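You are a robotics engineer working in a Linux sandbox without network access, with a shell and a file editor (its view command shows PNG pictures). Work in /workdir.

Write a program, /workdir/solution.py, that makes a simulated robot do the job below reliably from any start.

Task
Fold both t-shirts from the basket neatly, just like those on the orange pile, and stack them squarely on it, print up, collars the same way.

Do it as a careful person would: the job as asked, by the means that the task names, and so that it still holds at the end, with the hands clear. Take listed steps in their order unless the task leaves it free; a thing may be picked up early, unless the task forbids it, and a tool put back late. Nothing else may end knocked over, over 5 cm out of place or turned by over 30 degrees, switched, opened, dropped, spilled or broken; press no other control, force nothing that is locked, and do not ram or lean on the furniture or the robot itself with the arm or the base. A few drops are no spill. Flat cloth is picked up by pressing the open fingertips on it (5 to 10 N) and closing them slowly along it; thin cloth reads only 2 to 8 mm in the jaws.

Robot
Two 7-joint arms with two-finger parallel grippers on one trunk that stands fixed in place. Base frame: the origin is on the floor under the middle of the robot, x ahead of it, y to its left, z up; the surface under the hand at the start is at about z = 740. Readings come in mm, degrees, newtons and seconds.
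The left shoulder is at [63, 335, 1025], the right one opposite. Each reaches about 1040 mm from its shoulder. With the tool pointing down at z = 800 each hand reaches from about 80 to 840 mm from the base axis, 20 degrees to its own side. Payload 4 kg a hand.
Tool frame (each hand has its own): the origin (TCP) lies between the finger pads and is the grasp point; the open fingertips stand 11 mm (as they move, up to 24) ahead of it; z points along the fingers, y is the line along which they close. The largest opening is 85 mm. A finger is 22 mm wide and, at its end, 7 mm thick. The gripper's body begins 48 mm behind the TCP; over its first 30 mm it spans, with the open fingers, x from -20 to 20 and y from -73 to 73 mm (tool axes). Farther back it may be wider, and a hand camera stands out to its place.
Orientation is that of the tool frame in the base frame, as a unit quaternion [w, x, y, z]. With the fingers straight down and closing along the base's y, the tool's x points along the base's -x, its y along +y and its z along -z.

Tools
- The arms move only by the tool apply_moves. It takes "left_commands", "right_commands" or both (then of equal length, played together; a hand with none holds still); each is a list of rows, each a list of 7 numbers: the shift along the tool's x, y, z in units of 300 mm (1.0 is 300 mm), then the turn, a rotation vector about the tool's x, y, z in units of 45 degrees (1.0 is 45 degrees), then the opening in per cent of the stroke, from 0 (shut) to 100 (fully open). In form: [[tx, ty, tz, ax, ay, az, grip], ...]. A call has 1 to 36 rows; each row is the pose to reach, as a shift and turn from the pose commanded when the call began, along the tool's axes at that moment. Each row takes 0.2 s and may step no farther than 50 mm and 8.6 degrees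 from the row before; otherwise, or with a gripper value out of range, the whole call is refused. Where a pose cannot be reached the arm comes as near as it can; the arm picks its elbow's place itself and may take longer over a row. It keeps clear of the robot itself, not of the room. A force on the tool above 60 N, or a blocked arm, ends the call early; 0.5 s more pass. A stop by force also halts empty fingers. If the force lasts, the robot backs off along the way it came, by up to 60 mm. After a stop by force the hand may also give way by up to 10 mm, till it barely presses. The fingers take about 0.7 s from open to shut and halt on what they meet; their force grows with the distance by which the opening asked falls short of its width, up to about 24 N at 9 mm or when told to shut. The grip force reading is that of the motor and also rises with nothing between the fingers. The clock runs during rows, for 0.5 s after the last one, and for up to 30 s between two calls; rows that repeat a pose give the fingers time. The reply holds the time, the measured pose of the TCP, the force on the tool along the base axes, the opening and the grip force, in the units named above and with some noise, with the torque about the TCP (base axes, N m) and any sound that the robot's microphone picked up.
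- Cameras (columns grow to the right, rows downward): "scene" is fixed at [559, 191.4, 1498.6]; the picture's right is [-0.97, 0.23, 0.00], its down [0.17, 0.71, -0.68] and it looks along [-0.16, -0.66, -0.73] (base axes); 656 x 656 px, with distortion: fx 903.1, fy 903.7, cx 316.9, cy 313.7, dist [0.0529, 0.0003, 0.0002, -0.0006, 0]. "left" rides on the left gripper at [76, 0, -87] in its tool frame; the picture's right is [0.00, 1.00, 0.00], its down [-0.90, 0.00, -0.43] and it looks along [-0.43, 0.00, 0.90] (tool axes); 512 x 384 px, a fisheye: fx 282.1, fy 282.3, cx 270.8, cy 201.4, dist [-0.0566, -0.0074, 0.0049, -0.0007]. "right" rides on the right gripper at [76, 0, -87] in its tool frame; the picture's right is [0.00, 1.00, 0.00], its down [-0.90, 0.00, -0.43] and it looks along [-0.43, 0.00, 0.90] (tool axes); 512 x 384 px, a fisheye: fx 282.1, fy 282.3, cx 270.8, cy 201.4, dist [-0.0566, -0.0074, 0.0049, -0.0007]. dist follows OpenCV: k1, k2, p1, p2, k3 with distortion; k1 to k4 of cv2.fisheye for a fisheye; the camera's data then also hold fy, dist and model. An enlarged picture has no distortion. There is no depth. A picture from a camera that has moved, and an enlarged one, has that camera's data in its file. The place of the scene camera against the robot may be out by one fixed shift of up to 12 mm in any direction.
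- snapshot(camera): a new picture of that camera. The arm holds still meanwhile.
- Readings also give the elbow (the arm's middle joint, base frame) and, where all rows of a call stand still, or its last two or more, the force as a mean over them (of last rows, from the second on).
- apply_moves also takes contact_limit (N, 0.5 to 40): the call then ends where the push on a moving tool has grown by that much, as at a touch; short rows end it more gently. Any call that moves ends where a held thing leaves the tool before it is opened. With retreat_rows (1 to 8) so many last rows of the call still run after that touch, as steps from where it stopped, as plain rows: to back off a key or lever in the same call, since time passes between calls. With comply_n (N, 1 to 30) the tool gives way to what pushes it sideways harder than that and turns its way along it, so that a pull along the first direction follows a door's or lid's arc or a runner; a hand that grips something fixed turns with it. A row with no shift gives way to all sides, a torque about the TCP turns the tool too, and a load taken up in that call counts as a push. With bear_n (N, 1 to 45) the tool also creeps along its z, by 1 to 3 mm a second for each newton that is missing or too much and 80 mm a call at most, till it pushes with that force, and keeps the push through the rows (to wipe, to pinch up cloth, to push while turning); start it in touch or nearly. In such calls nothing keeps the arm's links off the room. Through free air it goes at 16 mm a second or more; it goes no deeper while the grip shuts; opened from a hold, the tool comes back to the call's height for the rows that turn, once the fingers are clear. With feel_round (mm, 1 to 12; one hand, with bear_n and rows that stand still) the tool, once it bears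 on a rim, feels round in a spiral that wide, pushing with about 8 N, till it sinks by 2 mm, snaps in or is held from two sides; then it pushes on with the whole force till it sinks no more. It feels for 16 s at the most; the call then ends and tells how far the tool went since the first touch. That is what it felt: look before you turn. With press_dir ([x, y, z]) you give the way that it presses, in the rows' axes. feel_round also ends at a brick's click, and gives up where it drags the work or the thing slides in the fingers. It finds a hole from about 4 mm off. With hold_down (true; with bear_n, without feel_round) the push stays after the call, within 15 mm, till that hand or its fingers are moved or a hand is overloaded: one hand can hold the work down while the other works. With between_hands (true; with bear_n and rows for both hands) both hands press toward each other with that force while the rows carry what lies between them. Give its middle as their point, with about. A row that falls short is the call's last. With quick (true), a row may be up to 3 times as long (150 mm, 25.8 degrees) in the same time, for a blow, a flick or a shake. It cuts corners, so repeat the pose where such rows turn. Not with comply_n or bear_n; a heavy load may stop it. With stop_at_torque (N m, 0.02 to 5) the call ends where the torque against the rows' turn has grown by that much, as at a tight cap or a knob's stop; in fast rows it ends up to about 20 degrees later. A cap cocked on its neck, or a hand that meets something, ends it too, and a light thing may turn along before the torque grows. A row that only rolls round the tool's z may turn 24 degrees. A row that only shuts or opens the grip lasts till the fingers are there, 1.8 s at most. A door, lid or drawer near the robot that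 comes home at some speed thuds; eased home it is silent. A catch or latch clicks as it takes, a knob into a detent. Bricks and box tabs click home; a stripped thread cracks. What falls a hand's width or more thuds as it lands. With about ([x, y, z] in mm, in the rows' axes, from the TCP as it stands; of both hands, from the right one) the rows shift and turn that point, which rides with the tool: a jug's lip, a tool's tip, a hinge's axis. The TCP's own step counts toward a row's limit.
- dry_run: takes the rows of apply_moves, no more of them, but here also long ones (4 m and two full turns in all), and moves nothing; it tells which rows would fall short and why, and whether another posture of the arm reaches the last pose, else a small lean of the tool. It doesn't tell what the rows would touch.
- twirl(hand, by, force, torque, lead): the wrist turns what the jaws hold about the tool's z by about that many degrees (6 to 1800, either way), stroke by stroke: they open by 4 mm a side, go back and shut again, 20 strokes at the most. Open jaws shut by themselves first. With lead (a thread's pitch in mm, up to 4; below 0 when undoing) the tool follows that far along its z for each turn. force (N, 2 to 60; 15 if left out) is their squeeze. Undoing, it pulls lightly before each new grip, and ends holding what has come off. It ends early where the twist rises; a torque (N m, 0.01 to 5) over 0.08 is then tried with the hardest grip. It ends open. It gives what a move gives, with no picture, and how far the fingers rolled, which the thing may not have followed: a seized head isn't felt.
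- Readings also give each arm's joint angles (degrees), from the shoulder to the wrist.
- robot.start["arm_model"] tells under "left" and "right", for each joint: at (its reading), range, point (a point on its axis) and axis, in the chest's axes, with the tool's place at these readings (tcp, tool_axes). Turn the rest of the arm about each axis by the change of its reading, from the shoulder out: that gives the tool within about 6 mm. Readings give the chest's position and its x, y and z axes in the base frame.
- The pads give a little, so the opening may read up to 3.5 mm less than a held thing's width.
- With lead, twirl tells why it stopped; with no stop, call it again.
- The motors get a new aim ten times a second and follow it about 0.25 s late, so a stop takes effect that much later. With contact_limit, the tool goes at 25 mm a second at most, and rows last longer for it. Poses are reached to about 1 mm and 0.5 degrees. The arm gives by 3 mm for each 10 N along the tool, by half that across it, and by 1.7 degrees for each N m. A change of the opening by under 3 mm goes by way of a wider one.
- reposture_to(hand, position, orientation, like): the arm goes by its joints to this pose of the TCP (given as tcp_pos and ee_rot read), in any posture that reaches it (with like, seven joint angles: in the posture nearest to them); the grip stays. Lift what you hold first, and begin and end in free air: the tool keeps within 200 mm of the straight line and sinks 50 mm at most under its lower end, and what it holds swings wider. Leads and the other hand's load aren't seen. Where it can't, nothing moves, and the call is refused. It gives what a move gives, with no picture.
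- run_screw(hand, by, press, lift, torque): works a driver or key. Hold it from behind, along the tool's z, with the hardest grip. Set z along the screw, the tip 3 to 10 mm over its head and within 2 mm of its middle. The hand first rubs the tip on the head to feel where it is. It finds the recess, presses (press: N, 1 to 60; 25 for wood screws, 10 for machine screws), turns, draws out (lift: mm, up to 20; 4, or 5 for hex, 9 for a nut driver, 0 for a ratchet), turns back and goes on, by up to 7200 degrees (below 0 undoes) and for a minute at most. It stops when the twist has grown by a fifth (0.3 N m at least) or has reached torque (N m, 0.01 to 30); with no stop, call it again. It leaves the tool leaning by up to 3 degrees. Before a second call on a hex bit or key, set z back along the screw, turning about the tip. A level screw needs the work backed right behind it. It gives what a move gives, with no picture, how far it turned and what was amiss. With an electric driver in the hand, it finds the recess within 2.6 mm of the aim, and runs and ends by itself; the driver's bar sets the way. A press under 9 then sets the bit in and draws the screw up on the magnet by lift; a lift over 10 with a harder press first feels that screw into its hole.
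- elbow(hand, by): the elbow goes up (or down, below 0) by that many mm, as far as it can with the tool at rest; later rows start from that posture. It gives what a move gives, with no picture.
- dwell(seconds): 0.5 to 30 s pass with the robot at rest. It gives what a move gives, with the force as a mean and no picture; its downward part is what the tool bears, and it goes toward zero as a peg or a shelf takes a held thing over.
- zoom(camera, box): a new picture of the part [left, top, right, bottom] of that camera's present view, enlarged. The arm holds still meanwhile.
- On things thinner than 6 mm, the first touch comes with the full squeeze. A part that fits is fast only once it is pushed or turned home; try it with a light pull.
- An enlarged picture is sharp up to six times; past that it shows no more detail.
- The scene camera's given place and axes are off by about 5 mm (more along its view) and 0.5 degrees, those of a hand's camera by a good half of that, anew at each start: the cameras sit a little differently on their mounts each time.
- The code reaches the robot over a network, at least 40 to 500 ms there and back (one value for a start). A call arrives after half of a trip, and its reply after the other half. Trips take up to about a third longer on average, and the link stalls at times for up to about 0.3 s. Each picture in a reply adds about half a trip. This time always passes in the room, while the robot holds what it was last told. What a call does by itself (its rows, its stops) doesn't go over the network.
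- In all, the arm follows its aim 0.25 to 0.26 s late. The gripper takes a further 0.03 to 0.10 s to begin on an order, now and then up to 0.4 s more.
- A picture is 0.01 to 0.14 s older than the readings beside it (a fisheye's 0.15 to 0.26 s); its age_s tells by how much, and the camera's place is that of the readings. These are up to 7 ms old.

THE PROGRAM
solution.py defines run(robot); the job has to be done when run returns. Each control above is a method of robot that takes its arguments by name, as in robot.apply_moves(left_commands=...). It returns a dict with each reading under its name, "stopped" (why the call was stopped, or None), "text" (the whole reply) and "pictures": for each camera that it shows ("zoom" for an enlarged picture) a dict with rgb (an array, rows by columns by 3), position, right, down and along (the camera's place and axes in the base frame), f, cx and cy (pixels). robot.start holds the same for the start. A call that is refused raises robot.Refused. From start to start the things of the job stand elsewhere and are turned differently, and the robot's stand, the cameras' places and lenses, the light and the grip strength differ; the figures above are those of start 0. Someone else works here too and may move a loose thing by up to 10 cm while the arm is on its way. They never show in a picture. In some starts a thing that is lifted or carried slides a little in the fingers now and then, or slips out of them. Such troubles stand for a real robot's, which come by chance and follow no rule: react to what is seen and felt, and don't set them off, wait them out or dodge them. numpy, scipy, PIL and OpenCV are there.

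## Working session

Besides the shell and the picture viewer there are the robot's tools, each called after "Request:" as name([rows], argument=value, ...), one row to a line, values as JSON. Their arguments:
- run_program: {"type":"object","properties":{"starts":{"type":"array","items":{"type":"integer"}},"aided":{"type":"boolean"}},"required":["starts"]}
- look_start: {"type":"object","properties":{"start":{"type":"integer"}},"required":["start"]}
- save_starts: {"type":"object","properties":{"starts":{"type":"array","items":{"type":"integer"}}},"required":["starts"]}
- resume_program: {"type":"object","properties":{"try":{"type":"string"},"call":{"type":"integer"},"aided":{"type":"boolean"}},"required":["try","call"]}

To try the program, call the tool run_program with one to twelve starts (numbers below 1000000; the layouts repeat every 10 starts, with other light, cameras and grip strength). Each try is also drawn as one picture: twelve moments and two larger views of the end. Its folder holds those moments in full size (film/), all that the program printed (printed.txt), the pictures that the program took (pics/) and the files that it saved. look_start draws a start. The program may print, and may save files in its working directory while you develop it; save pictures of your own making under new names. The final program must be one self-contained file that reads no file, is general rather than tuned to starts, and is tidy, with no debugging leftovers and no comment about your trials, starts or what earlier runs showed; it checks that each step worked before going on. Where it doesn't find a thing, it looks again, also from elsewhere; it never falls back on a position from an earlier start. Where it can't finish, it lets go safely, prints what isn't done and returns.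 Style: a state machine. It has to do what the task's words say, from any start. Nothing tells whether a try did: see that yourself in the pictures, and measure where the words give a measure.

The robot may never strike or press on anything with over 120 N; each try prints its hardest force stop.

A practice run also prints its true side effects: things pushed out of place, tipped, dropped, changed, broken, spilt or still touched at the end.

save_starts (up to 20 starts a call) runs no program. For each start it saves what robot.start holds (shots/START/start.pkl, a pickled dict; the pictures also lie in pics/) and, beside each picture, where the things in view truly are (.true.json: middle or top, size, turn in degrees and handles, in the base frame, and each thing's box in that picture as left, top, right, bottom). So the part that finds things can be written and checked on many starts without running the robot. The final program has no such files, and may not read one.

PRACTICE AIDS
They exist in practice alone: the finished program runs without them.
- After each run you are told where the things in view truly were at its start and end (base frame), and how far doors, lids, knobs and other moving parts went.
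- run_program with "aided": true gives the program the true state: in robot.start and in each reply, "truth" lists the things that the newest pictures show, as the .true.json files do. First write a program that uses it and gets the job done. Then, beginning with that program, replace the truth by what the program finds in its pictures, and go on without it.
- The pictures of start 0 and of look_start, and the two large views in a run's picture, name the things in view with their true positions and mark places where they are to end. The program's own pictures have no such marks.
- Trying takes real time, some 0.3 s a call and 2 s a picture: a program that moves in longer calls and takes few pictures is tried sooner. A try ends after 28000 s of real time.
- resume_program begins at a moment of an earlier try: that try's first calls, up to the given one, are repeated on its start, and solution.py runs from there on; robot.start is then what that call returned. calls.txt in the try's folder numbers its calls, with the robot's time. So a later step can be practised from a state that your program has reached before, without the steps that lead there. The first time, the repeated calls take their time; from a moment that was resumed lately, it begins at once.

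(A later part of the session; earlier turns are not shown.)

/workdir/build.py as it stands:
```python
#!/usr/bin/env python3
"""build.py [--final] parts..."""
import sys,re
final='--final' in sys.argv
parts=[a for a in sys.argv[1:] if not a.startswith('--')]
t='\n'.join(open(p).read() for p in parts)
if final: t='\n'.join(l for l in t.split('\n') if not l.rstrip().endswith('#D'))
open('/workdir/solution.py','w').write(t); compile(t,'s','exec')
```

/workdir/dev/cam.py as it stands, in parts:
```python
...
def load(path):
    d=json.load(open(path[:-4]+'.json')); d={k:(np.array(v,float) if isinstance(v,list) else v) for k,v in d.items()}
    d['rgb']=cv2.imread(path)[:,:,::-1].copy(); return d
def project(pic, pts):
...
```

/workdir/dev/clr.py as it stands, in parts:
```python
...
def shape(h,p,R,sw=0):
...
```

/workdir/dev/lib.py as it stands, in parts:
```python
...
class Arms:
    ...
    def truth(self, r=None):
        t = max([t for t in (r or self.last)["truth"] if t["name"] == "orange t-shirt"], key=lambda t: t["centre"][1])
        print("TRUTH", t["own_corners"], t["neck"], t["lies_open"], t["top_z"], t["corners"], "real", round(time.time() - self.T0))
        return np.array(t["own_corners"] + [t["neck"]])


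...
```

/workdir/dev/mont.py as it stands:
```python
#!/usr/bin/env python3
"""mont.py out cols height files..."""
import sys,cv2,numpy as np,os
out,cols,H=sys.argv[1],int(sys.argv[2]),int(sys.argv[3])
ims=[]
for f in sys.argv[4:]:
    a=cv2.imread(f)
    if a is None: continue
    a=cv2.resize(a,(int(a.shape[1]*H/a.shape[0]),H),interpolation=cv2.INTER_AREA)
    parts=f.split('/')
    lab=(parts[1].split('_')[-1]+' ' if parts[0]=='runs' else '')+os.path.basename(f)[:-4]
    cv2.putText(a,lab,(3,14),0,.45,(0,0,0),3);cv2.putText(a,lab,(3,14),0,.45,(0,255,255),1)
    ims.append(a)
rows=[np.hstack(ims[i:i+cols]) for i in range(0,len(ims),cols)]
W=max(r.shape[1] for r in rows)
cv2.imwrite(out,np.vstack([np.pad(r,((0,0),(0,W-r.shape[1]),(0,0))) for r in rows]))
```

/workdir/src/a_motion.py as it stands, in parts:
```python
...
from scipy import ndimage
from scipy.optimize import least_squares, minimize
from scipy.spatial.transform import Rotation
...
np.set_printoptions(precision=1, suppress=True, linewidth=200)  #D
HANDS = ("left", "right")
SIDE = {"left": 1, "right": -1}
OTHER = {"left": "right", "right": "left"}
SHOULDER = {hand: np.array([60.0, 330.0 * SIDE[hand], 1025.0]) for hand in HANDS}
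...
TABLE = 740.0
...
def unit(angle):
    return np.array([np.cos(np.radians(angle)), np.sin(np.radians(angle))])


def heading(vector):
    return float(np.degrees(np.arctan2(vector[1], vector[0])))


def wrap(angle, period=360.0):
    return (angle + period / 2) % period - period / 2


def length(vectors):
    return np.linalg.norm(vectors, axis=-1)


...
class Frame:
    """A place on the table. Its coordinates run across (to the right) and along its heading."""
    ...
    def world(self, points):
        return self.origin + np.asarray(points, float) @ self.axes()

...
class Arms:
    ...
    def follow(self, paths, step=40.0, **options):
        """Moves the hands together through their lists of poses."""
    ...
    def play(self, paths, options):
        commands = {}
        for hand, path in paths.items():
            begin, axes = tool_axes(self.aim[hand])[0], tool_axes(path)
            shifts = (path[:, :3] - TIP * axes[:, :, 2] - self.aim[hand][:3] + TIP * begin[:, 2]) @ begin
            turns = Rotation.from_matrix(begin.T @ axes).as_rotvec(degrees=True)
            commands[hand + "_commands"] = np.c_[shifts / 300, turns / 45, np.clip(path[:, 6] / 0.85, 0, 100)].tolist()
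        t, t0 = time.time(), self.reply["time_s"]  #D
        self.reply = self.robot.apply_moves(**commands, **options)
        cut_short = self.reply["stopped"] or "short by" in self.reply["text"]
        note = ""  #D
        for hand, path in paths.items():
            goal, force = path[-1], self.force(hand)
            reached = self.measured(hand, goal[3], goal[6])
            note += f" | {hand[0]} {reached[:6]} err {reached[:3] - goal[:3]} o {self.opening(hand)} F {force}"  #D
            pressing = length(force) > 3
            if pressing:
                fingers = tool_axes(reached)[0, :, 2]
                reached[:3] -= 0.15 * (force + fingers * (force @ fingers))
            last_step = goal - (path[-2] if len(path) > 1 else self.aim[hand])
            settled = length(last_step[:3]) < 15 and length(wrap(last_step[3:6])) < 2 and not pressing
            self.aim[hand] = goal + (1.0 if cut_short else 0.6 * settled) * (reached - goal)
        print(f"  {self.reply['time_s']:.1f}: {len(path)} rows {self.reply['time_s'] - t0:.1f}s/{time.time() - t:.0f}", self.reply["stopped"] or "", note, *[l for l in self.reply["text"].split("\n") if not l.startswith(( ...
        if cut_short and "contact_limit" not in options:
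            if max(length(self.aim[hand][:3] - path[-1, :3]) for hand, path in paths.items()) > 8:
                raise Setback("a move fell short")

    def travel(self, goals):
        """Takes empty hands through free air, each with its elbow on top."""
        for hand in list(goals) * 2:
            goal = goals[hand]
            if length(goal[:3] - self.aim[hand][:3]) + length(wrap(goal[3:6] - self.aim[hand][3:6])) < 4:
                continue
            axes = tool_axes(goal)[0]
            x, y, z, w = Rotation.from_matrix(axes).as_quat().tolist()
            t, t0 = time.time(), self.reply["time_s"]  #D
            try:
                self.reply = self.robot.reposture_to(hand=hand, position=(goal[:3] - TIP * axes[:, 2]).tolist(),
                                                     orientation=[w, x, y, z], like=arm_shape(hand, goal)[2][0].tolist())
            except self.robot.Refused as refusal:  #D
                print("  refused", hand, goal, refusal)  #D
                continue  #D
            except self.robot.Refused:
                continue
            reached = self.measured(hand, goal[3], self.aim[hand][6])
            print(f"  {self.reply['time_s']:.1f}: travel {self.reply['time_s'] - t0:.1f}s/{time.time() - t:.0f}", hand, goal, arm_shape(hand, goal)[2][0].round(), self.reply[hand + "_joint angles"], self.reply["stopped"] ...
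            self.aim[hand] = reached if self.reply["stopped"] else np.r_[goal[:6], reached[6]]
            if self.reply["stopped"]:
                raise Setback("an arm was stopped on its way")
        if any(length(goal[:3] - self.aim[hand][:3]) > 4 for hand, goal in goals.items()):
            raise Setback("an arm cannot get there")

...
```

```bash
cd /workdir; ls runs/016_start0/pics | grep png | tr '\n' ' '; python3 dev/mont.py view/a.png 4 380 $(for s in 0 1 2 3 4 5 6 7 8 9 10 11; do ls runs/016_start$s/pics/*zoom.png | sed -n 3p; done); cat $(ls runs/016_start0/pics/*zoom.json | sed -n 3,4p)
```

```text
000_left.png 000_right.png 000_scene.png 006_left.png 007_zoom.png 008_right.png 009_zoom.png 011_right.png 012_zoom.png 013_zoom.png {"position": [553.4, -69.5, 1330.1], "right": [0.0028, -1.0, 0.0053], "down": [-0.9951, -0.0024, 0.0983], "along": [-0.0983, -0.0055, -0.9951], "f": 235.4, "cx": 257.8, "cy": 352.3, "age_s": 0.156}{"position": [553.4, -69.6, 1330.1], "right": [0.0028, -1.0, 0.005], "down": [-0.9951, -0.0024, 0.0983], "along": [-0.0983, -0.0053, -0.9951], "f": 313.2, "cx": 257.8, "cy": 369.5, "age_s": 0.17}
```

View /workdir/view/a.png

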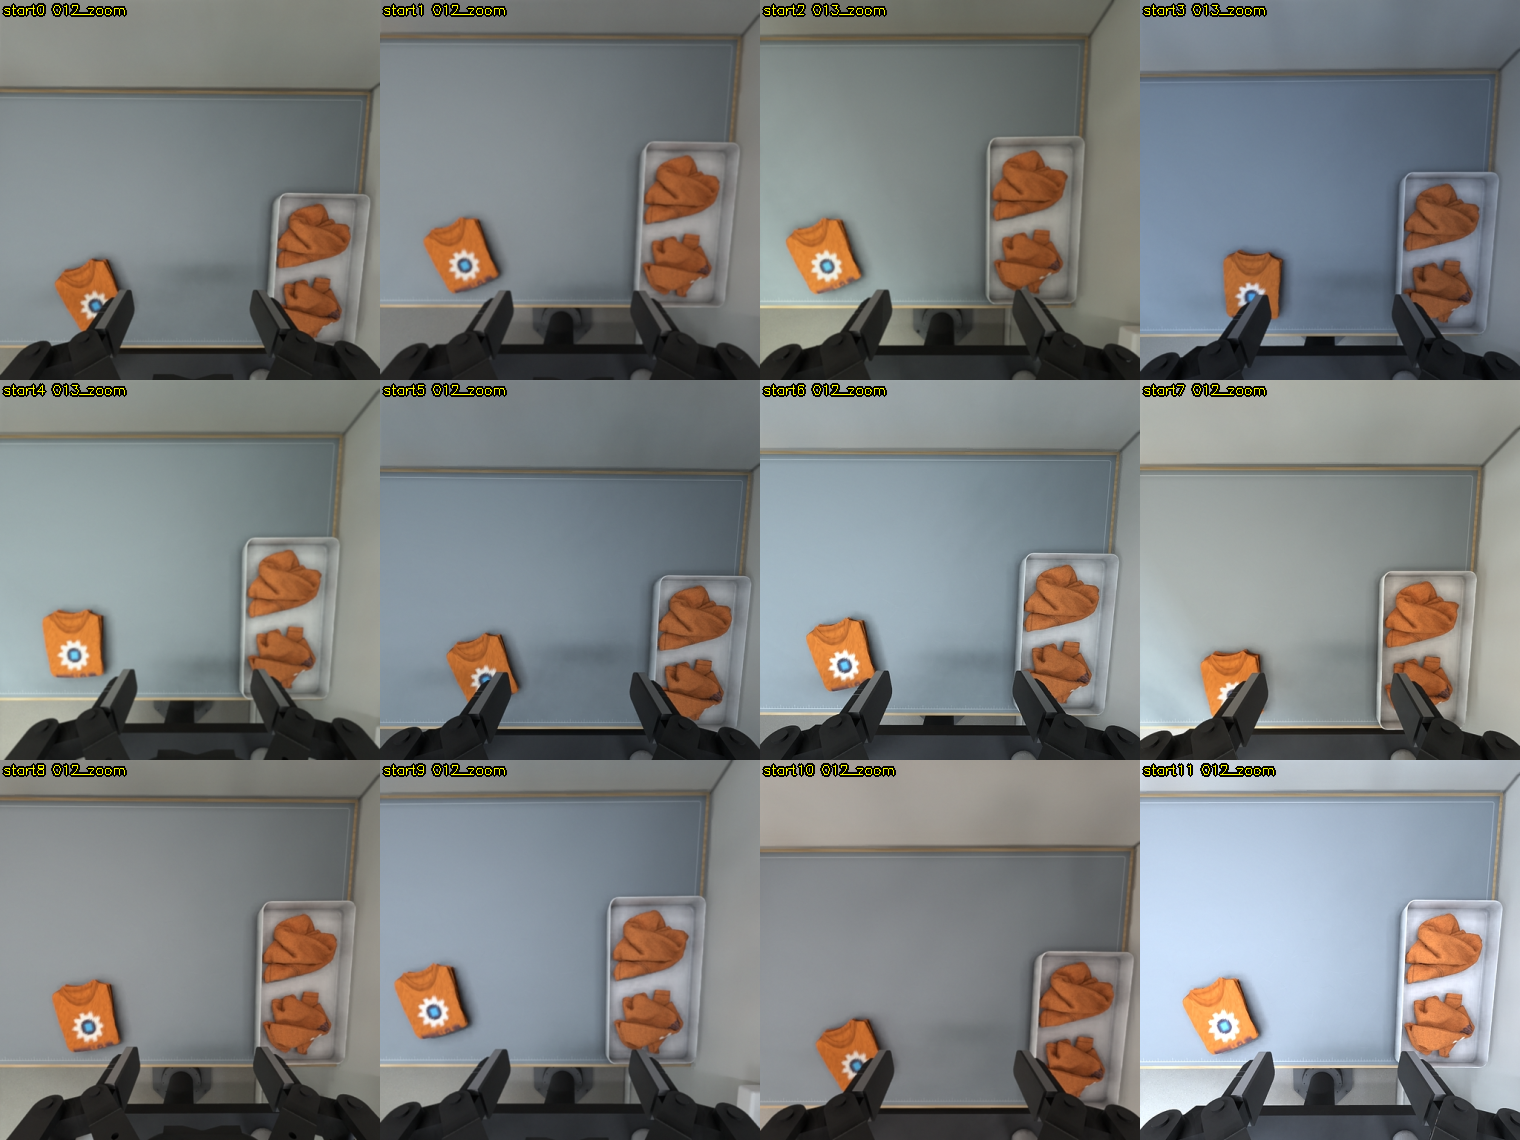

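```bash
cd /workdir; cat > /tmp/c.py <<'E'
import sys,glob,json; sys.path.insert(0,'/workdir/dev')
from cam import *
for s in range(12):
    tr=json.load(open(f'runs/016_start{s}/truth.json'))
    for f in sorted(glob.glob(f'runs/016_start{s}/pics/*_right.png'))[-1:]+sorted(glob.glob(f'runs/016_start{s}/pics/*_left.png'))[-1:]:
        p=load(f); im=cv2.GaussianBlur(p['rgb'].astype('f4'),(0,0),1)+1
        top=im[20:235,90:430].reshape(-1,3)
        grey=np.median(top[top[:,0]<1.2*top[:,1]],axis=0); w=im/grey
        red=(w[...,0]-w[...,1])/(w[...,0]+w[...,1]); hue=(w[...,0]-w[...,1])/(w[...,0]-w[...,2]+1e-3)
        sh=[t for t in tr if t['name']=='orange t-shirt'][0]['centre']
        def at(P):
            uv,ok=project(p,np.array(P,float)); u,v=np.clip(uv.round().astype(int),0,[511,383]).T; return v,u
        edge=sh[0]-115-274
        rim=at([[edge+d,y,740] for d in (5,9,13) for y in range(-110,-30,10)] if 'right' in f else [[x,y,740] for x in (edge+20,edge+40) for y in range(int(sh[1])+1180,int(sh[1])+1220,10)])
        m=(red>.2); m[240:]=0
        print(s,f[-9:-4],grey.round(),'cloth red',np.percentile(red[m],[10,50,90]).round(2),'hue',np.percentile(hue[m],[2,50,98]).round(2),'wood',np.percentile(red[rim],[50,100]).round(2),np.median(hue[rim]).round(2))
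E
python3 /tmp/c.py; python3 dev/mont.py view/a.png 4 330 $(for s in 0 1 2 3 4 7 10 11; do ls runs/016_start$s/pics/*left.png | tail -1; done) $(for s in 2 7 10 11; do ls runs/016_start$s/pics/*right.png | sed -n 2p; done)
```

```text
0 right [133. 141. 143.] cloth red [0.25 0.31 0.33] hue [0.61 0.65 1.32] wood [0.07 0.1 ] 0.46
0 _left [149. 161. 164.] cloth red [0.24 0.31 0.32] hue [0.61 0.63 1.37] wood [0.1 0.1] 0.47
1 right [143. 151. 155.] cloth red [0.25 0.3  0.32] hue [0.6  0.65 1.32] wood [0.09 0.09] 0.47
1 _left [138. 147. 154.] cloth red [0.24 0.3  0.32] hue [0.6  0.62 1.37] wood [0.08 0.09] 0.45
2 right [139. 147. 145.] cloth red [0.25 0.3  0.32] hue [0.56 0.65 0.79] wood [-0.    0.03] 0.34
2 _left [177. 191. 197.] cloth red [0.24 0.28 0.32] hue [0.54 0.62 1.3 ] wood [0.05 0.05] 0.29
3 right [113. 130. 151.] cloth red [0.26 0.32 0.33] hue [0.62 0.67 1.31] wood [0.   0.04] 0.5
3 _left [124. 139. 157.] cloth red [0.25 0.32 0.33] hue [0.62 0.65 1.36] wood [0.1 0.1] 0.47
4 right [172. 187. 188.] cloth red [0.24 0.29 0.32] hue [0.54 0.64 1.3 ] wood [0.08 0.09] 0.48
4 _left [159. 169. 173.] cloth red [0.24 0.29 0.31] hue [0.58 0.62 1.33] wood [0.07 0.07] 0.41
5 right [126. 141. 151.] cloth red [0.25 0.32 0.33] hue [0.62 0.66 1.32] wood [0.1  0.11] 0.49
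5 _left [125. 140. 150.] cloth red [0.25 0.31 0.33] hue [0.62 0.63 1.38] wood [0.1 0.1] 0.48
6 right [140. 155. 164.] cloth red [0.25 0.3  0.32] hue [0.59 0.65 1.31] wood [-0.    0.02] 0.47
6 _left [145. 159. 165.] cloth red [0.24 0.3  0.31] hue [0.59 0.62 1.33] wood [0.09 0.1 ] 0.46
7 right [158. 164. 161.] cloth red [0.27 0.3  0.32] hue [0.59 0.64 1.45] wood [0.05 0.07] 0.46
7 _left [182. 195. 197.] cloth red [0.22 0.28 0.31] hue [0.55 0.62 1.56] wood [0.03 0.03] 0.84
8 right [129. 132. 134.] cloth red [0.26 0.3  0.33] hue [0.6  0.64 1.28] wood [0.08 0.09] 0.44
8 _left [159. 159. 162.] cloth red [0.25 0.3  0.32] hue [0.6  0.62 1.32] wood [0.09 0.09] 0.44
9 right [153. 166. 179.] cloth red [0.26 0.3  0.32] hue [0.6  0.65 1.12] wood [0.05 0.09] 0.44
9 _left [153. 162. 174.] cloth red [0.24 0.3  0.31] hue [0.6  0.64 1.31] wood [0.09 0.09] 0.43
10 right [153. 156. 160.] cloth red [0.25 0.3  0.32] hue [0.6  0.65 1.32] wood [0.07 0.09] 0.46
10 _left [160. 171. 179.] cloth red [0.24 0.3  0.31] hue [0.6  0.63 1.37] wood [0.08 0.08] 0.44
11 right [166. 182. 202.] cloth red [0.24 0.28 0.31] hue [0.58 0.64 1.29] wood [0.08 0.09] 0.47
11 _left [217. 236. 255.] cloth red [0.21 0.24 0.29] hue [0.49 0.61 1.47] wood [0.04 0.04] 0.46
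```

View /workdir/view/a.png

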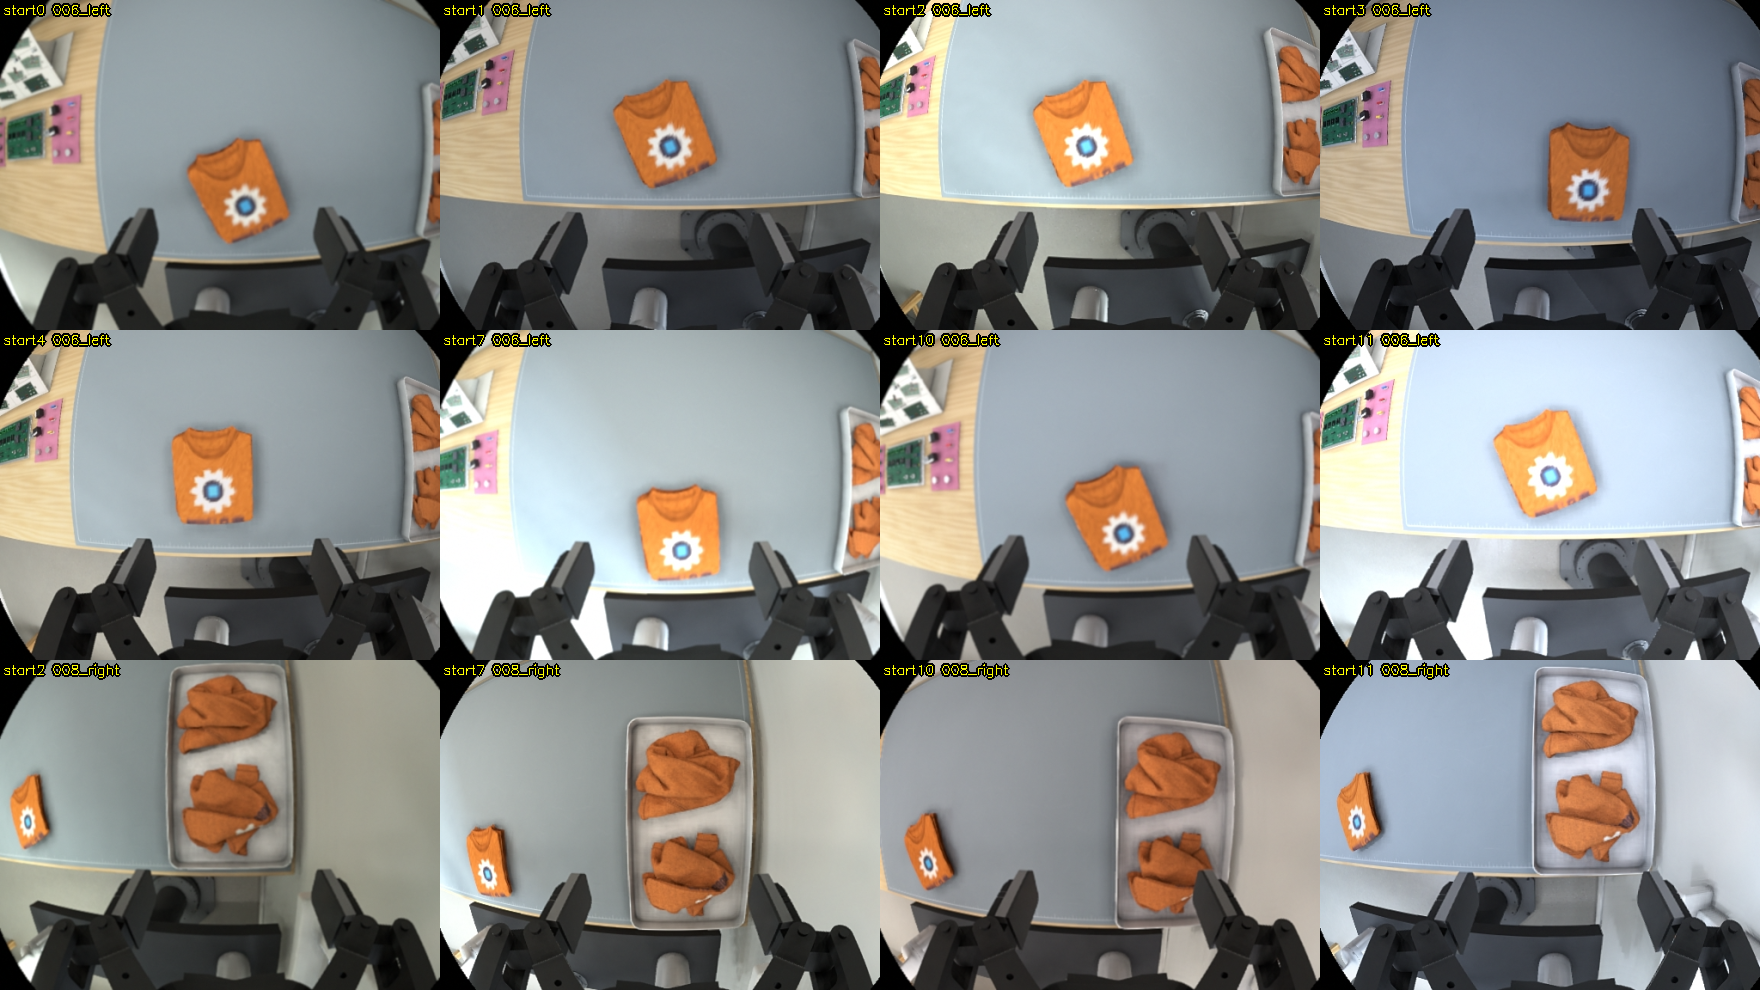

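```bash
cd /workdir; cat > src/b_vision.py <<'E'
# ---------------------------------------------------------------- seeing

CELL = 2.0                      # side of a cell of the maps of the table
MAP_CORNER = np.array([100.0, -700.0])
MAP = MAP_CORNER + CELL * np.indices((560, 700)).transpose(1, 2, 0)


def disc(radius):
    size = 2 * round(radius / CELL) + 1
    return cv2.getStructuringElement(cv2.MORPH_ELLIPSE, (size, size))


def box_distance(points, size):
    """Signed distance from a rectangle about the origin."""
    over = np.abs(points) - np.asarray(size) / 2
    return length(np.maximum(over, 0)) + np.minimum(over.max(-1), 0)


def project(picture, points):
    """Pixels of points in a hand camera's picture, and which of them it shows past the fingers."""
    rays = np.asarray(points, float) - picture["position"]
    depth = np.maximum(rays @ picture["along"], 1e-3)
    x, y = rays @ picture["right"] / depth, rays @ picture["down"] / depth
    radius = np.hypot(x, y) + 1e-9
    scale = 1.0
    if picture.get("model") == "fisheye":
        angle = np.arctan(radius)
        scale = angle * np.polyval([*picture["dist"][::-1], 1], angle**2) / radius
    pixels = np.stack([picture["cx"] + picture["f"] * x * scale,
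                       picture["cy"] + picture.get("fy", picture["f"]) * y * scale], -1)
    fingers = (y > 0.58) | (y > 0.11) & (np.abs(x) > 0.25) & (np.abs(x) < 0.25 + 2.2 * y)
    inside = ((pixels > 1) & (pixels < np.array(picture["rgb"].shape[1::-1]) - 2)).all(-1)
    return pixels, inside & ~fingers & (radius < 1.7)


class Region:
    """A patch of a map. Calling it gives the signed distance of points from its outline."""

    def __init__(self, mask, corner=MAP_CORNER):
        self.mask, self.corner = mask.astype(bool), corner
        inside = cv2.distanceTransform(self.mask.astype(np.uint8), cv2.DIST_L2, cv2.DIST_MASK_PRECISE)
        outside = cv2.distanceTransform((~self.mask).astype(np.uint8), cv2.DIST_L2, cv2.DIST_MASK_PRECISE)
        self.field = CELL * np.where(self.mask, 0.5 - inside, outside - 0.5)
        self.points = corner + CELL * np.argwhere(self.mask)
        self.area, self.centre = len(self.points) * CELL**2, self.points.mean(0)
        contours = cv2.findContours(self.mask.astype(np.uint8), cv2.RETR_EXTERNAL, cv2.CHAIN_APPROX_NONE)[0]
        self.outline = corner + CELL * max(contours, key=len)[:, 0, ::-1]

    @classmethod
    def mirrored(cls, right_half):
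        """The shape that has this polygon as its right half."""
        corner, mask = np.array([-600.0, -400.0]), np.zeros((601, 600), np.uint8)
        polygon = np.vstack([right_half, np.array(right_half)[::-1] * [-1, 1]])
        cv2.fillPoly(mask, [np.round((polygon - corner)[:, ::-1] / CELL).astype(np.int32)], 1)
        return cls(mask, corner)

    def __call__(self, points):
        cells = (np.asarray(points, float) - self.corner) / CELL
        return ndimage.map_coordinates(self.field, cells.reshape(-1, 2).T, order=1, mode="nearest").reshape(cells.shape[:-1])

    def edge_near(self, point, way, limit=20.0):
        """Where the outline crosses the line through the point, if that is within the limit."""
        steps = np.arange(-limit, limit + 1)
        outside = self(point + steps[:, None] * way) > 0
        return point + steps[outside.argmax()] * way if outside.any() else point


class View:
    """A picture as a map of the level z, with its cloth told from the rest by colour."""

    def __init__(self, picture, z):
        pixels, self.seen = project(picture, np.dstack([MAP, np.full(MAP.shape[:2], z)]))
        smooth = cv2.GaussianBlur(np.asarray(picture["rgb"], np.float32), (0, 0), 0.7) + 1
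        rgb = cv2.remap(smooth, pixels.astype(np.float32), None, cv2.INTER_LINEAR, borderMode=cv2.BORDER_REPLICATE)
        self.rgb = rgb  #D
        plain = self.seen & (rgb[..., 0] < 1.2 * rgb[..., 1]) & (rgb.min(-1) > 50)
        red, green, blue = np.moveaxis(rgb / np.median(rgb[plain], axis=0), -1, 0)
        self.light = (red + green + blue) / 3
        self.warmth = (red - blue) / (red + blue)
        reddish = self.seen & ((red - green) / (red + green) > 0.15) & (self.light > 0.12)
        self.cloth = cv2.morphologyEx(reddish.astype(np.uint8), cv2.MORPH_OPEN, disc(4))
        self.filled = ndimage.binary_fill_holes(cv2.morphologyEx(self.cloth, cv2.MORPH_CLOSE, disc(6)))
        self.logo = cv2.morphologyEx((self.filled & (self.cloth == 0)).astype(np.uint8), cv2.MORPH_OPEN, disc(8))

    def cloths(self, allowed=True):
        """The patches of orange cloth, largest first."""
        return [region for region in patches(self.filled & allowed, 6000) if np.median(self.warmth[region.mask]) > 0.3]

    def logos(self):
        """The middles of the whole logos in view."""
        return [region.centre for region in patches(self.logo, 3500) if region.area < 11000]


def patches(mask, least_area):
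    _, labels, stats, _ = cv2.connectedComponentsWithStats(mask.astype(np.uint8))
    areas = stats[:, cv2.CC_STAT_AREA] * CELL**2
    return [Region(labels == label) for label in np.argsort(-areas) if label and areas[label] > least_area]


def fit_box(outline, near_angle):
    """The frame and size of the rectangle that fits an outline, headed nearest to near_angle."""
    centre, _, angle = cv2.minAreaRect(outline.astype(np.float32))
    first = Frame(np.array(centre), near_angle + wrap(angle - near_angle, 90))
    found = least_squares(lambda v: box_distance(Frame(v[:2], v[2]).local(outline), v[3:]),
                          [*first.origin, first.angle, *np.ptp(first.local(outline), axis=0) - 6], loss="cauchy", f_scale=4).x
    return Frame(found[:2], found[2]), found[3:]


def find_folded(view, region):
    """Frame, size and logo of a folded shirt that lies print up: the logo is nearer to the fold."""
    for logo in view.logos():
        if region(logo) < 0 and 26000 < region.area < 64000 and length(region.centre - logo) > 12:
            return (*fit_box(region.outline, heading(region.centre - logo)), logo)
    return None


# ---------------------------------------------------------------- the shirt

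# The flat shirt, across and along from the middle of its hem.
HEM_CORNER, SLEEVE_TIP = np.array([160.0, 0.0]), np.array([240.0, 324.0])
SHIRT_LENGTH = 430.0
SHIRT = Region.mirrored([HEM_CORNER, (160, 254), (197, 244), SLEEVE_TIP, (140, 384), (55, SHIRT_LENGTH), (25, 420)])
SLEEVE_TOP, SLEEVE_NORMAL = np.array([180.0, 360.0]), np.array([0.51, 0.86])
LOGO = np.array([0.0, 288.0]) + np.array([radius * unit(angle) for radius in (18, 38) for angle in range(0, 360, 30)])
TOP_EDGE = SHIRT.outline[SHIRT.outline[:, 1] > 345][::3]


@dataclass
class Lie:
    """How a shirt lies: in a frame, with the part beyond one straight crease turned over."""
    frame: Frame
    crease: float = 0.0
    offset: float = 999.0

    def beyond(self, points):
        return points @ unit(self.crease) - self.offset

    def mirror(self, points):
        return points - 2 * self.beyond(points)[..., None] * unit(self.crease)

    def place(self, points):
        """Where points of the flat shirt are on the table."""
        return self.frame.world(np.where(self.beyond(points)[..., None] > 0, self.mirror(points), points))

    def distance(self, points):
        local = self.frame.local(points)
        return np.maximum(self.beyond(local), np.minimum(SHIRT(local), SHIRT(self.mirror(local))))

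    def single(self, points):
        """Which points of the flat shirt have no other part of it over or under them."""
        return SHIRT(self.mirror(points)) > 8


class Sighting:
    """The shirt on the table as one look shows it; `unknown` maps where it cannot be made out."""

    def __init__(self, view, region, unknown):
        self.view, self.region = view, region
        self.unknown = Region(unknown)
        self.outline = region.outline[self.unknown(region.outline) > 5]

    def misfit(self, lie):
        """How far the outline seen is from that of the lie, and the lie's edges from the cloth."""
        edge = lie.place(SHIRT.outline[::8])
        return np.r_[lie.distance(self.outline[::4]), np.maximum(np.minimum(self.region(edge), self.unknown(edge)), 0)]

    def refine(self, lie, creased=True):
        def varied(values):
            return Lie(Frame(values[:2], values[2]), *(values[3:] if creased else (lie.crease, lie.offset)))

        values = np.array([*lie.frame.origin, lie.frame.angle, lie.crease, lie.offset])[:5 if creased else 3]
        for scale in (15, 4):
            values = least_squares(lambda v: self.misfit(varied(v)), values, loss="cauchy", f_scale=scale,
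                                   diff_step=1e-4, max_nfev=20, ftol=1e-3).x
        return varied(values)

    def best_lie(self):
        """Tries all creases and turns roughly, then refines the most promising ones."""
        angles = np.arange(0, 360, 10)
        turned = np.array([Frame(self.region.centre, angle).local(self.outline[::12]) for angle in angles])
        body, rough = SHIRT.points[::37], []
        for crease, depth in itertools.product(range(-90, 91, 15), range(0, 281, 35)):
            for way in {crease, 180 - crease}:
                lie = Lie(Frame(np.zeros(2), 90), way, SHIRT.centre @ unit(way) + depth)
                weights = np.where(SHIRT(lie.mirror(body)) > 0, 1.0, 0.5)
                centre = np.average(lie.place(body), axis=0, weights=weights)
                costs = np.minimum(np.abs(lie.distance(turned + centre)), 40).mean(1)
                angle = angles[costs.argmin()]
                lie.frame = Frame(Frame(self.region.centre, angle).world(-centre), angle)
                rough.append((costs.min(), lie))
        picked = []
        for _, lie in sorted(rough, key=lambda entry: entry[0]):
            if sum(abs(wrap(lie.frame.angle - other.frame.angle)) < 15 for other in picked) < 3:
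                picked.append(lie)
        return min((self.refine(lie) for lie in picked[:18]), key=lambda lie: np.log1p((self.misfit(lie) / 5)**2).sum())

    def agreement(self, lie, tolerance=7):
        """The share of the outline that the lie explains."""
        return np.mean(np.abs(lie.distance(self.outline)) < tolerance)

    def shows_shoulders(self, lie):
        edge = lie.place(TOP_EDGE)
        matched = (np.abs(self.region(edge)) < 8) | (self.unknown(edge) < 4)
        holds = (SLEEVE_TOP - 15 * SLEEVE_NORMAL) * [[1, 1], [-1, 1]]
        return matched.mean() > 0.72 and self.agreement(lie) > 0.58 and lie.single(holds).all()

    def print_up(self, lie):
        """Whether the part of the shirt that is not turned over lies print up."""
        turned_over = lie.beyond(LOGO).mean() > 0
        cells = np.round((lie.place(LOGO) - MAP_CORNER) / CELL).astype(int)
        shows = ndimage.map_coordinates(self.view.logo, cells.T, order=0).sum() >= 2
        return shows != turned_over

    def ends(self, points):
        """The two of the points that are farthest apart."""
        hull = cv2.convexHull(points.astype(np.float32))[:, 0].astype(float)
        gaps = length(hull[:, None] - hull)
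        return hull[list(np.unravel_index(gaps.argmax(), gaps.shape))]


def tip_of(region, tip, depth=24):
    """A spot just inside a tip of the cloth, and the heading in which that tip points."""
    way = heading(tip - region.points[length(region.points - tip) < 55].mean(0))
    return tip - depth * unit(way), way


# ---------------------------------------------------------------- the room

BASKET_SIZE, RIM = np.array([280.0, 500.0]), TABLE + 50
FOLDED_SIZE, FOLDED_HEIGHT = np.array([180.0, 212.0]), 21.0


class Room:
    """Where the table's near edge, the basket and the pile were last seen."""

    def __init__(self):
        self.edge = self.basket = self.pile = self.logo = None
        self.pile_top = TABLE + 2 * FOLDED_HEIGHT

    def see_basket(self, picture):
        """Finds the rectangle of the rim among the edges in the picture."""
        view = View(picture, RIM)
        bare = cv2.erode((view.seen & ~view.filled).astype(np.uint8), disc(10))
        slopes = [bare * ndimage.gaussian_filter(np.log(view.light), 1.2, order=order) for order in ((1, 0), (0, 1))]
        width, long = np.round((BASKET_SIZE - 8) / CELL / 2).astype(int)
        found = []
        for angle in range(-12, 13, 2):
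            turn = cv2.getRotationMatrix2D((200, 250), -angle, 1)
            sides = []
            for axis, way, half, run in ((1, unit(angle + 90), width, long), (0, unit(angle), long, width)):
                across = np.minimum(np.abs(way[0] * slopes[0] + way[1] * slopes[1]), 0.04) / 0.04
                lines = ndimage.uniform_filter1d(cv2.warpAffine(across, turn, across.shape[::-1]), 2 * run - 20, 1 - axis)
                lines = ndimage.gaussian_filter1d(lines, 2, axis)
                sides += [np.roll(lines, half, axis), np.roll(lines, -half, axis)]
            score = np.sum(sides, axis=0)
            row, column = np.unravel_index(score.argmax(), score.shape)
            cell = cv2.invertAffineTransform(turn) @ [column, row, 1]
            found.append((score.max(), Frame(MAP_CORNER + CELL * cell[::-1], angle)))
        score, frame = max(found, key=lambda entry: entry[0])
        log("  basket", round(score, 2), frame)  #D
        if score > 2.0:
            self.basket = frame

    def see_edge(self, picture):
        """Finds the wooden border before the mat, beside the basket."""
        view = View(picture, TABLE)
        strip = np.abs(MAP[0, :, 1] - self.lane()) < 70
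        warmth = np.median(np.where(view.seen & ~view.filled, view.warmth, 0)[:, strip], axis=1)
        x = MAP[:, 0, 0]
        nearest = min(self.basket.origin[0] - BASKET_SIZE[1] / 2, self.pile.origin[0] - FOLDED_SIZE[1] / 2)
        border = x[(warmth - np.roll(warmth, -8) > 0.04) & (x < nearest + 60) & (x > nearest - 130)]
        self.edge = border.max() if len(border) else nearest

    def see_pile(self, picture):
        """Finds the pile unless other cloth touches it; tells whether it did."""
        view = View(picture, self.pile_top)
        found = [find_folded(view, region) for region in view.cloths(self.from_basket(MAP) > 0)]
        found = [entry for entry in found if entry and np.all(np.abs(entry[1] - FOLDED_SIZE - 10) < 45)]
        if self.pile is not None:
            found = sorted((entry for entry in found if length(entry[0].origin - self.pile.origin) < 160),
                           key=lambda entry: length(entry[0].origin - self.pile.origin))
        log("  pile", found)  #D
        if found:
            self.pile, _, self.logo = found[0]
        return bool(found)

    def from_basket(self, points):
        return box_distance(self.basket.local(points), BASKET_SIZE)

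    def from_pile(self, points):
        return box_distance(self.pile.local(points), FOLDED_SIZE + 12)

    def clearance(self, points):
        """How far points are from the basket, the pile and the ends of the free table."""
        x, y = points[..., 0], points[..., 1]
        return np.minimum.reduce([self.from_basket(points), self.from_pile(points), x - self.edge,
                                  self.edge + 720 - x, 560 - y, y - self.wall() - 120])

    def wall(self):
        return self.basket.origin[1] - BASKET_SIZE[0] / 2 - 20

    def lane(self):
        """The y of the middle of the free lane between the basket and the pile."""
        return (self.basket.origin[1] + BASKET_SIZE[0] / 2 + self.pile.origin[1] - FOLDED_SIZE[0] / 2) / 2

    def hidden(self, picture, view):
        """Maps where the shirt on the table cannot be told from the pile or what is in the basket."""
        camera = np.asarray(picture["position"], float)
        result = ~view.seen
        for level, distance, margin in ((TABLE, self.from_pile, 6), (self.pile_top, self.from_pile, 10),
                                        (TABLE, self.from_basket, -8), (RIM + 30, self.from_basket, -8)):
            result |= distance(camera[:2] + (MAP - camera[:2]) * (camera[2] - level) / (camera[2] - TABLE)) < margin
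        return result

    def places(self, needs, handles, angles):
        """For each heading the best frame on the free table, with its cost; best first.

        needs: rows of across, along, wanted clearance and the shortfall that is just tolerable.
        handles: the hand and the point for each pinch that is to follow.
        """
        origins = MAP[::5, ::5].reshape(-1, 2)
        origins = origins[self.clearance(origins) > 0]
        needs, found = np.array(needs, float), []
        for angle in angles:
            axes = Frame(0, angle).axes()
            shortfall = np.maximum(needs[:, 2] - self.clearance(origins[:, None] + needs[:, :2] @ axes), 0)
            cost = ((shortfall / needs[:, 3])**2).sum(1)
            for hand, point in handles:
                reach = length(origins + np.array(point) @ axes - SHOULDER[hand][:2])
                cost += (np.maximum(reach - 700, 0) / 145)**6 + (np.maximum(340 - reach, 0) / 25)**2 + reach / 2000
            found.append((cost.min(), Frame(origins[cost.argmin()], angle)))
        return sorted(found, key=lambda entry: entry[0])

E
python3 - <<'E'
t=open('/workdir/src/a_motion.py').read()
t=t.replace('print(f"  ','log(f"  ').replace('print("  refused"','log("  refused"').replace(', minimize','')
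t=t.replace('''HANDS = ("left", "right")
''','''def log(*a): print(*a, file=open("log.txt", "a"))  #D
HANDS = ("left", "right")
''')
open('/workdir/src/a_motion.py','w').write(t)
E
cat > dev/t1.py <<'E'
import sys,glob,json,time; sys.path[:0]=['/workdir','/workdir/dev']
import solution as S; from solution import *
from cam import load
S.log=lambda *a: print(*a,end=' ')
for s in range(12):
    p=load(sorted(glob.glob(f'/workdir/runs/016_start{s}/pics/*_right.png'))[-1]); q=load(sorted(glob.glob(f'/workdir/runs/016_start{s}/pics/*_left.png'))[-1])
    t=time.time(); R=Room(); R.see_basket(p); S.log=lambda *a:0; ok=R.see_pile(q);S.log=lambda *a: print(*a,end=' '); R.see_edge(p); print(R.pile, R.pile.local(R.logo),R.edge-R.basket.origin[0],round(time.time()-t,1))
for f in ['004_start5/pics/042','007_start5/pics/058','006_start5/pics/062','015_start5/pics/081','010_start5/pics/079','006_start5/pics/073']:
    p=load(f'/workdir/runs/{f}_zoom.png'); R.basket=Frame(np.array([456,-479.]),0); R.pile=Frame(np.array([411,220.]),20)
    t=time.time(); v=View(p,746); h=R.hidden(p,v); si=Sighting(v,v.cloths(~h)[0],h); l=si.best_lie(); print(l,si.agreement(l),si.shows_shoulders(l),si.print_up(l),si.region.area/SHIRT.area,round(time.time()-t,1))
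E
python3 build.py src/a_motion.py src/b_vision.py; python3 dev/t1.py | sed 's/np.float64//g; s/array//g'
```

```text
  basket 1.76 Frame(origin=([ 752., -456.]), angle=0) Traceback (most recent call last):
  File "/workdir/dev/t1.py", line 7, in <module>
    t=time.time(); R=Room(); R.see_basket(p); S.log=lambda *a:0; ok=R.see_pile(q);S.log=lambda *a: print(*a,end=' '); R.see_edge(p); print(R.pile, R.pile.local(R.logo),R.edge-R.basket.origin[0],round(time.time()-t,1))
                                                                    ~~~~~~~~~~^^^
  File "/workdir/solution.py", line 598, in see_pile
    found = [find_folded(view, region) for region in view.cloths(self.from_basket(MAP) > 0)]
                                                                 ~~~~~~~~~~~~~~~~^^^^^
  File "/workdir/solution.py", line 609, in from_basket
    return box_distance(self.basket.local(points), BASKET_SIZE)
                        ^^^^^^^^^^^^^^^^^
AttributeError: 'NoneType' object has no attribute 'local'
```

```bash
cd /workdir; cat > /tmp/v.py <<'E'
import sys,glob,json,time; sys.path[:0]=['/workdir','/workdir/dev']
from solution import *
from cam import load
rows=[]
for k in (-1,1):
  ims=[];gs=[]
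  for s in (0,2,7,11):
    p=load(sorted(glob.glob(f'/workdir/runs/016_start{s}/pics/*_right.png'))[k]); v=View(p,RIM)
    im=(v.rgb*v.seen[...,None])[:420,:300,::-1].clip(0,255).astype('u1')
    L=np.log(v.light); g=-ndimage.gaussian_laplace(L,1.5)
    ims+= [im,np.dstack([(128+g*4000)[:420,:300].clip(0,255).astype('u1')]*3)]
  rows.append(np.hstack(ims))
cv2.imwrite('view/a.png',cv2.resize(np.vstack(rows),None,fx=.8,fy=.8,interpolation=cv2.INTER_AREA))
E
python3 /tmp/v.py
```

```text
(no output)
```

View /workdir/view/a.png

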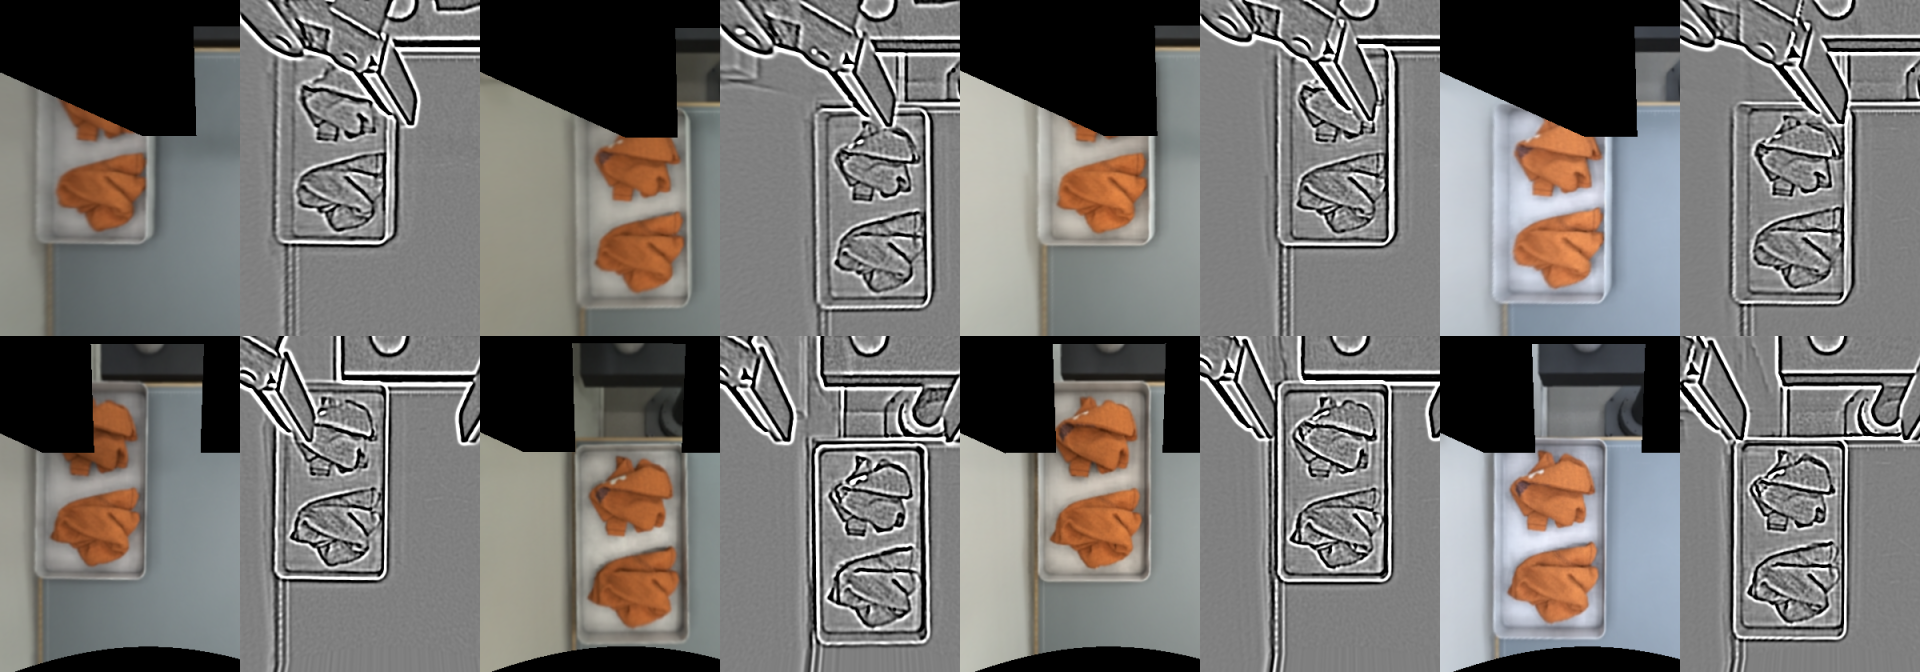

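```bash
cd /workdir; python3 - <<'E'
t=open('/workdir/src/b_vision.py').read()
a=t.index('    def see_basket'); b=t.index('    def see_edge')
t=t[:a]+'''    def see_basket(self, picture):
        """Finds the rim as a rectangle of thin bright lines: round the cloth, or near its last place."""
        view = View(picture, RIM)
        bare = cv2.erode((view.seen & ~view.filled).astype(np.uint8), disc(8))
        width, long = np.round((BASKET_SIZE - 6) / CELL / 2).astype(int)
        if self.basket is None:
            cover = ndimage.uniform_filter(view.filled.astype(float), (2 * long, 2 * width))
            likely = cover > 0.7 * cover.max()
        else:
            likely = length(MAP - self.basket.origin) < 130
        layers, found = np.dstack([np.log(view.light), bare, likely]).astype(np.float32), []
        for angle in range(-16, 17, 2):
            turn = cv2.getRotationMatrix2D((150, 220), -angle, 1)
            light, usable, allowed = cv2.split(cv2.warpAffine(layers, turn, bare.shape[::-1]))
            score = 0
            for axis, half, run in ((1, width, long), (0, long, width)):
                ridge = -ndimage.gaussian_filter(light, 1.6, order=(2 - 2 * axis, 2 * axis), truncate=6)
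                lines = ndimage.uniform_filter1d(usable * np.clip(ridge / 0.012, 0, 1), 2 * run - 16, 1 - axis)
                lines = ndimage.gaussian_filter1d(lines, 1.2, axis)
                score = score + allowed * (np.roll(lines, half, axis) + np.roll(lines, -half, axis))
            row, column = np.unravel_index(score.argmax(), score.shape)
            cell = cv2.invertAffineTransform(turn) @ [column, row, 1]
            found.append((score.max(), Frame(MAP_CORNER + CELL * cell[::-1], angle)))
        score, frame = max(found, key=lambda entry: entry[0])
        log("  basket", round(score, 2), frame)  #D
        if score > 1.1:
            self.basket = frame

'''+t[b:]
open('/workdir/src/b_vision.py','w').write(t)
E
python3 build.py src/a_motion.py src/b_vision.py; python3 dev/t1.py | sed 's/np.float64//g; s/array//g' | sed -E 's/([0-9]\.[0-9]{2})[0-9]+/\1/g'
```

```text
  basket 1.92 Frame(origin=([ 456., -466.]), angle=0) Frame(origin=([385.2, 256.1]), angle=(24.21)) [ -0.4 -35.1] -254.0 0.6
  basket 2.23 Frame(origin=([ 600., -412.]), angle=0) Frame(origin=([517. , 288.9]), angle=(21.55)) [  0.1 -32.1] -248.0 0.6
  basket 2.46 Frame(origin=([ 618., -318.]), angle=0) Frame(origin=([518.4, 339.9]), angle=(20.78)) [ -1.3 -31.8] -268.0 0.6
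  basket 1.89 Frame(origin=([ 520., -424.]), angle=0) Frame(origin=([424.8, 191.6]), angle=(-2.21)) [  1.4 -35.1] -272.0 0.6
  basket 2.32 Frame(origin=([ 556., -364.]), angle=0) Frame(origin=([487.8, 316.4]), angle=(2.02)) [ -0.3 -32.7] -254.0 0.6
  basket 1.82 Frame(origin=([ 452., -470.]), angle=0) Frame(origin=([405.8, 217.7]), angle=(19.81)) [  0.6 -35.1] -252.0 0.6
  basket 1.95 Frame(origin=([ 512., -422.]), angle=0) Frame(origin=([456.1, 284.1]), angle=(15.05)) [  0.2 -33.6] -266.0 0.6
  basket 1.8 Frame(origin=([ 460., -364.]), angle=0) Frame(origin=([357.2, 254.6]), angle=(5.33)) [ -0.8 -39.4] -262.0 0.6
  basket 2.32 Frame(origin=([ 606., -414.]), angle=0) Frame(origin=([511.2, 270.2]), angle=(10.78)) [  0.6 -32.3] -252.0 0.6
  basket 2.49 Frame(origin=([ 614., -318.]), angle=0) Frame(origin=([555.4, 379.1]), angle=(16.36)) [ -0.6 -30.5] -262.0 0.7
  basket 1.85 Frame(origin=([ 460., -474.]), angle=0) Frame(origin=([390.9, 260.6]), angle=(24.11)) [ -0.6 -35.6] -260.0 0.6
  basket 2.11 Frame(origin=([ 606., -424.]), angle=0) Frame(origin=([519.3, 286.4]), angle=(21.53)) [  0.9 -32.2] -258.0 0.7
Lie(frame=Frame(origin=([ 696.5, -225.7]), angle=(48.14)), crease=(45.56), offset=(103.50)) 0.68 False True 0.63 0.6
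Lie(frame=Frame(origin=([819.7, -77.6]), angle=(180.40)), crease=(-90.55), offset=(-6.90)) 0.90 True False 0.98 0.7
Lie(frame=Frame(origin=([808.9, -88.8]), angle=(182.03)), crease=(181.03), offset=(196.81)) 0.92 True False 0.97 0.7
Lie(frame=Frame(origin=([810.7, -83.4]), angle=(179.65)), crease=(181.48), offset=(74.73)) 0.98 False False 0.74 0.6
Lie(frame=Frame(origin=([816.9, -77.3]), angle=(181.34)), crease=(190.09), offset=(81.12)) 0.75 False False 0.89 0.6
Lie(frame=Frame(origin=([ 388.4, -159.5]), angle=(356.48)), crease=(-3.21), offset=(11.75)) 0.76 False False 0.59 0.5
```

```bash
cd /workdir; cat >> src/b_vision.py <<'E'
def sketch(name, si, lie=None, marks=(), text=""):  #D
    im = (si.view.rgb * np.where(si.unknown.mask, .5, 1)[..., None])[..., ::-1].clip(0, 255).astype("u1").copy()  #D
    px = lambda p: tuple(int(round(v)) for v in ((np.asarray(p) - MAP_CORNER) / CELL)[::-1])  #D
    for p in ([] if lie is None else SHIRT.outline[::4]): cv2.circle(im, px(lie.place(p)), 0, (255, 0, 0) if lie.beyond(p) > 0 else (0, 255, 0), -1)  #D
    for p in marks: cv2.circle(im, px(p), 3, (0, 0, 255), 1)  #D
    im = im[30:460, 70:570].copy(); cv2.putText(im, text, (4, 424), 0, .5, (0, 255, 255))  #D
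    if name: cv2.imwrite(name, im)  #D
    return im  #D
E
cat > /tmp/v.py <<'E'
import sys,glob,json,time; sys.path[:0]=['/workdir','/workdir/dev']
from solution import *
from cam import load
R=Room(); ims=[]
for f in ['004_start5/pics/042','007_start5/pics/058','006_start5/pics/062']:
    p=load(f'/workdir/runs/{f}_zoom.png'); R.basket=Frame(np.array([456,-479.]),0); R.pile=Frame(np.array([411,220.]),20)
    v=View(p,746); h=R.hidden(p,v); si=Sighting(v,v.cloths(~h)[0],h); l=si.best_lie(); ims.append(sketch(None,si,l)[80:380,80:420])
cv2.imwrite('view/a.png',cv2.resize(np.hstack(ims),None,fx=1.8,fy=1.8))
E
python3 build.py src/a_motion.py src/b_vision.py; python3 /tmp/v.py
```

```text
(no output)
```

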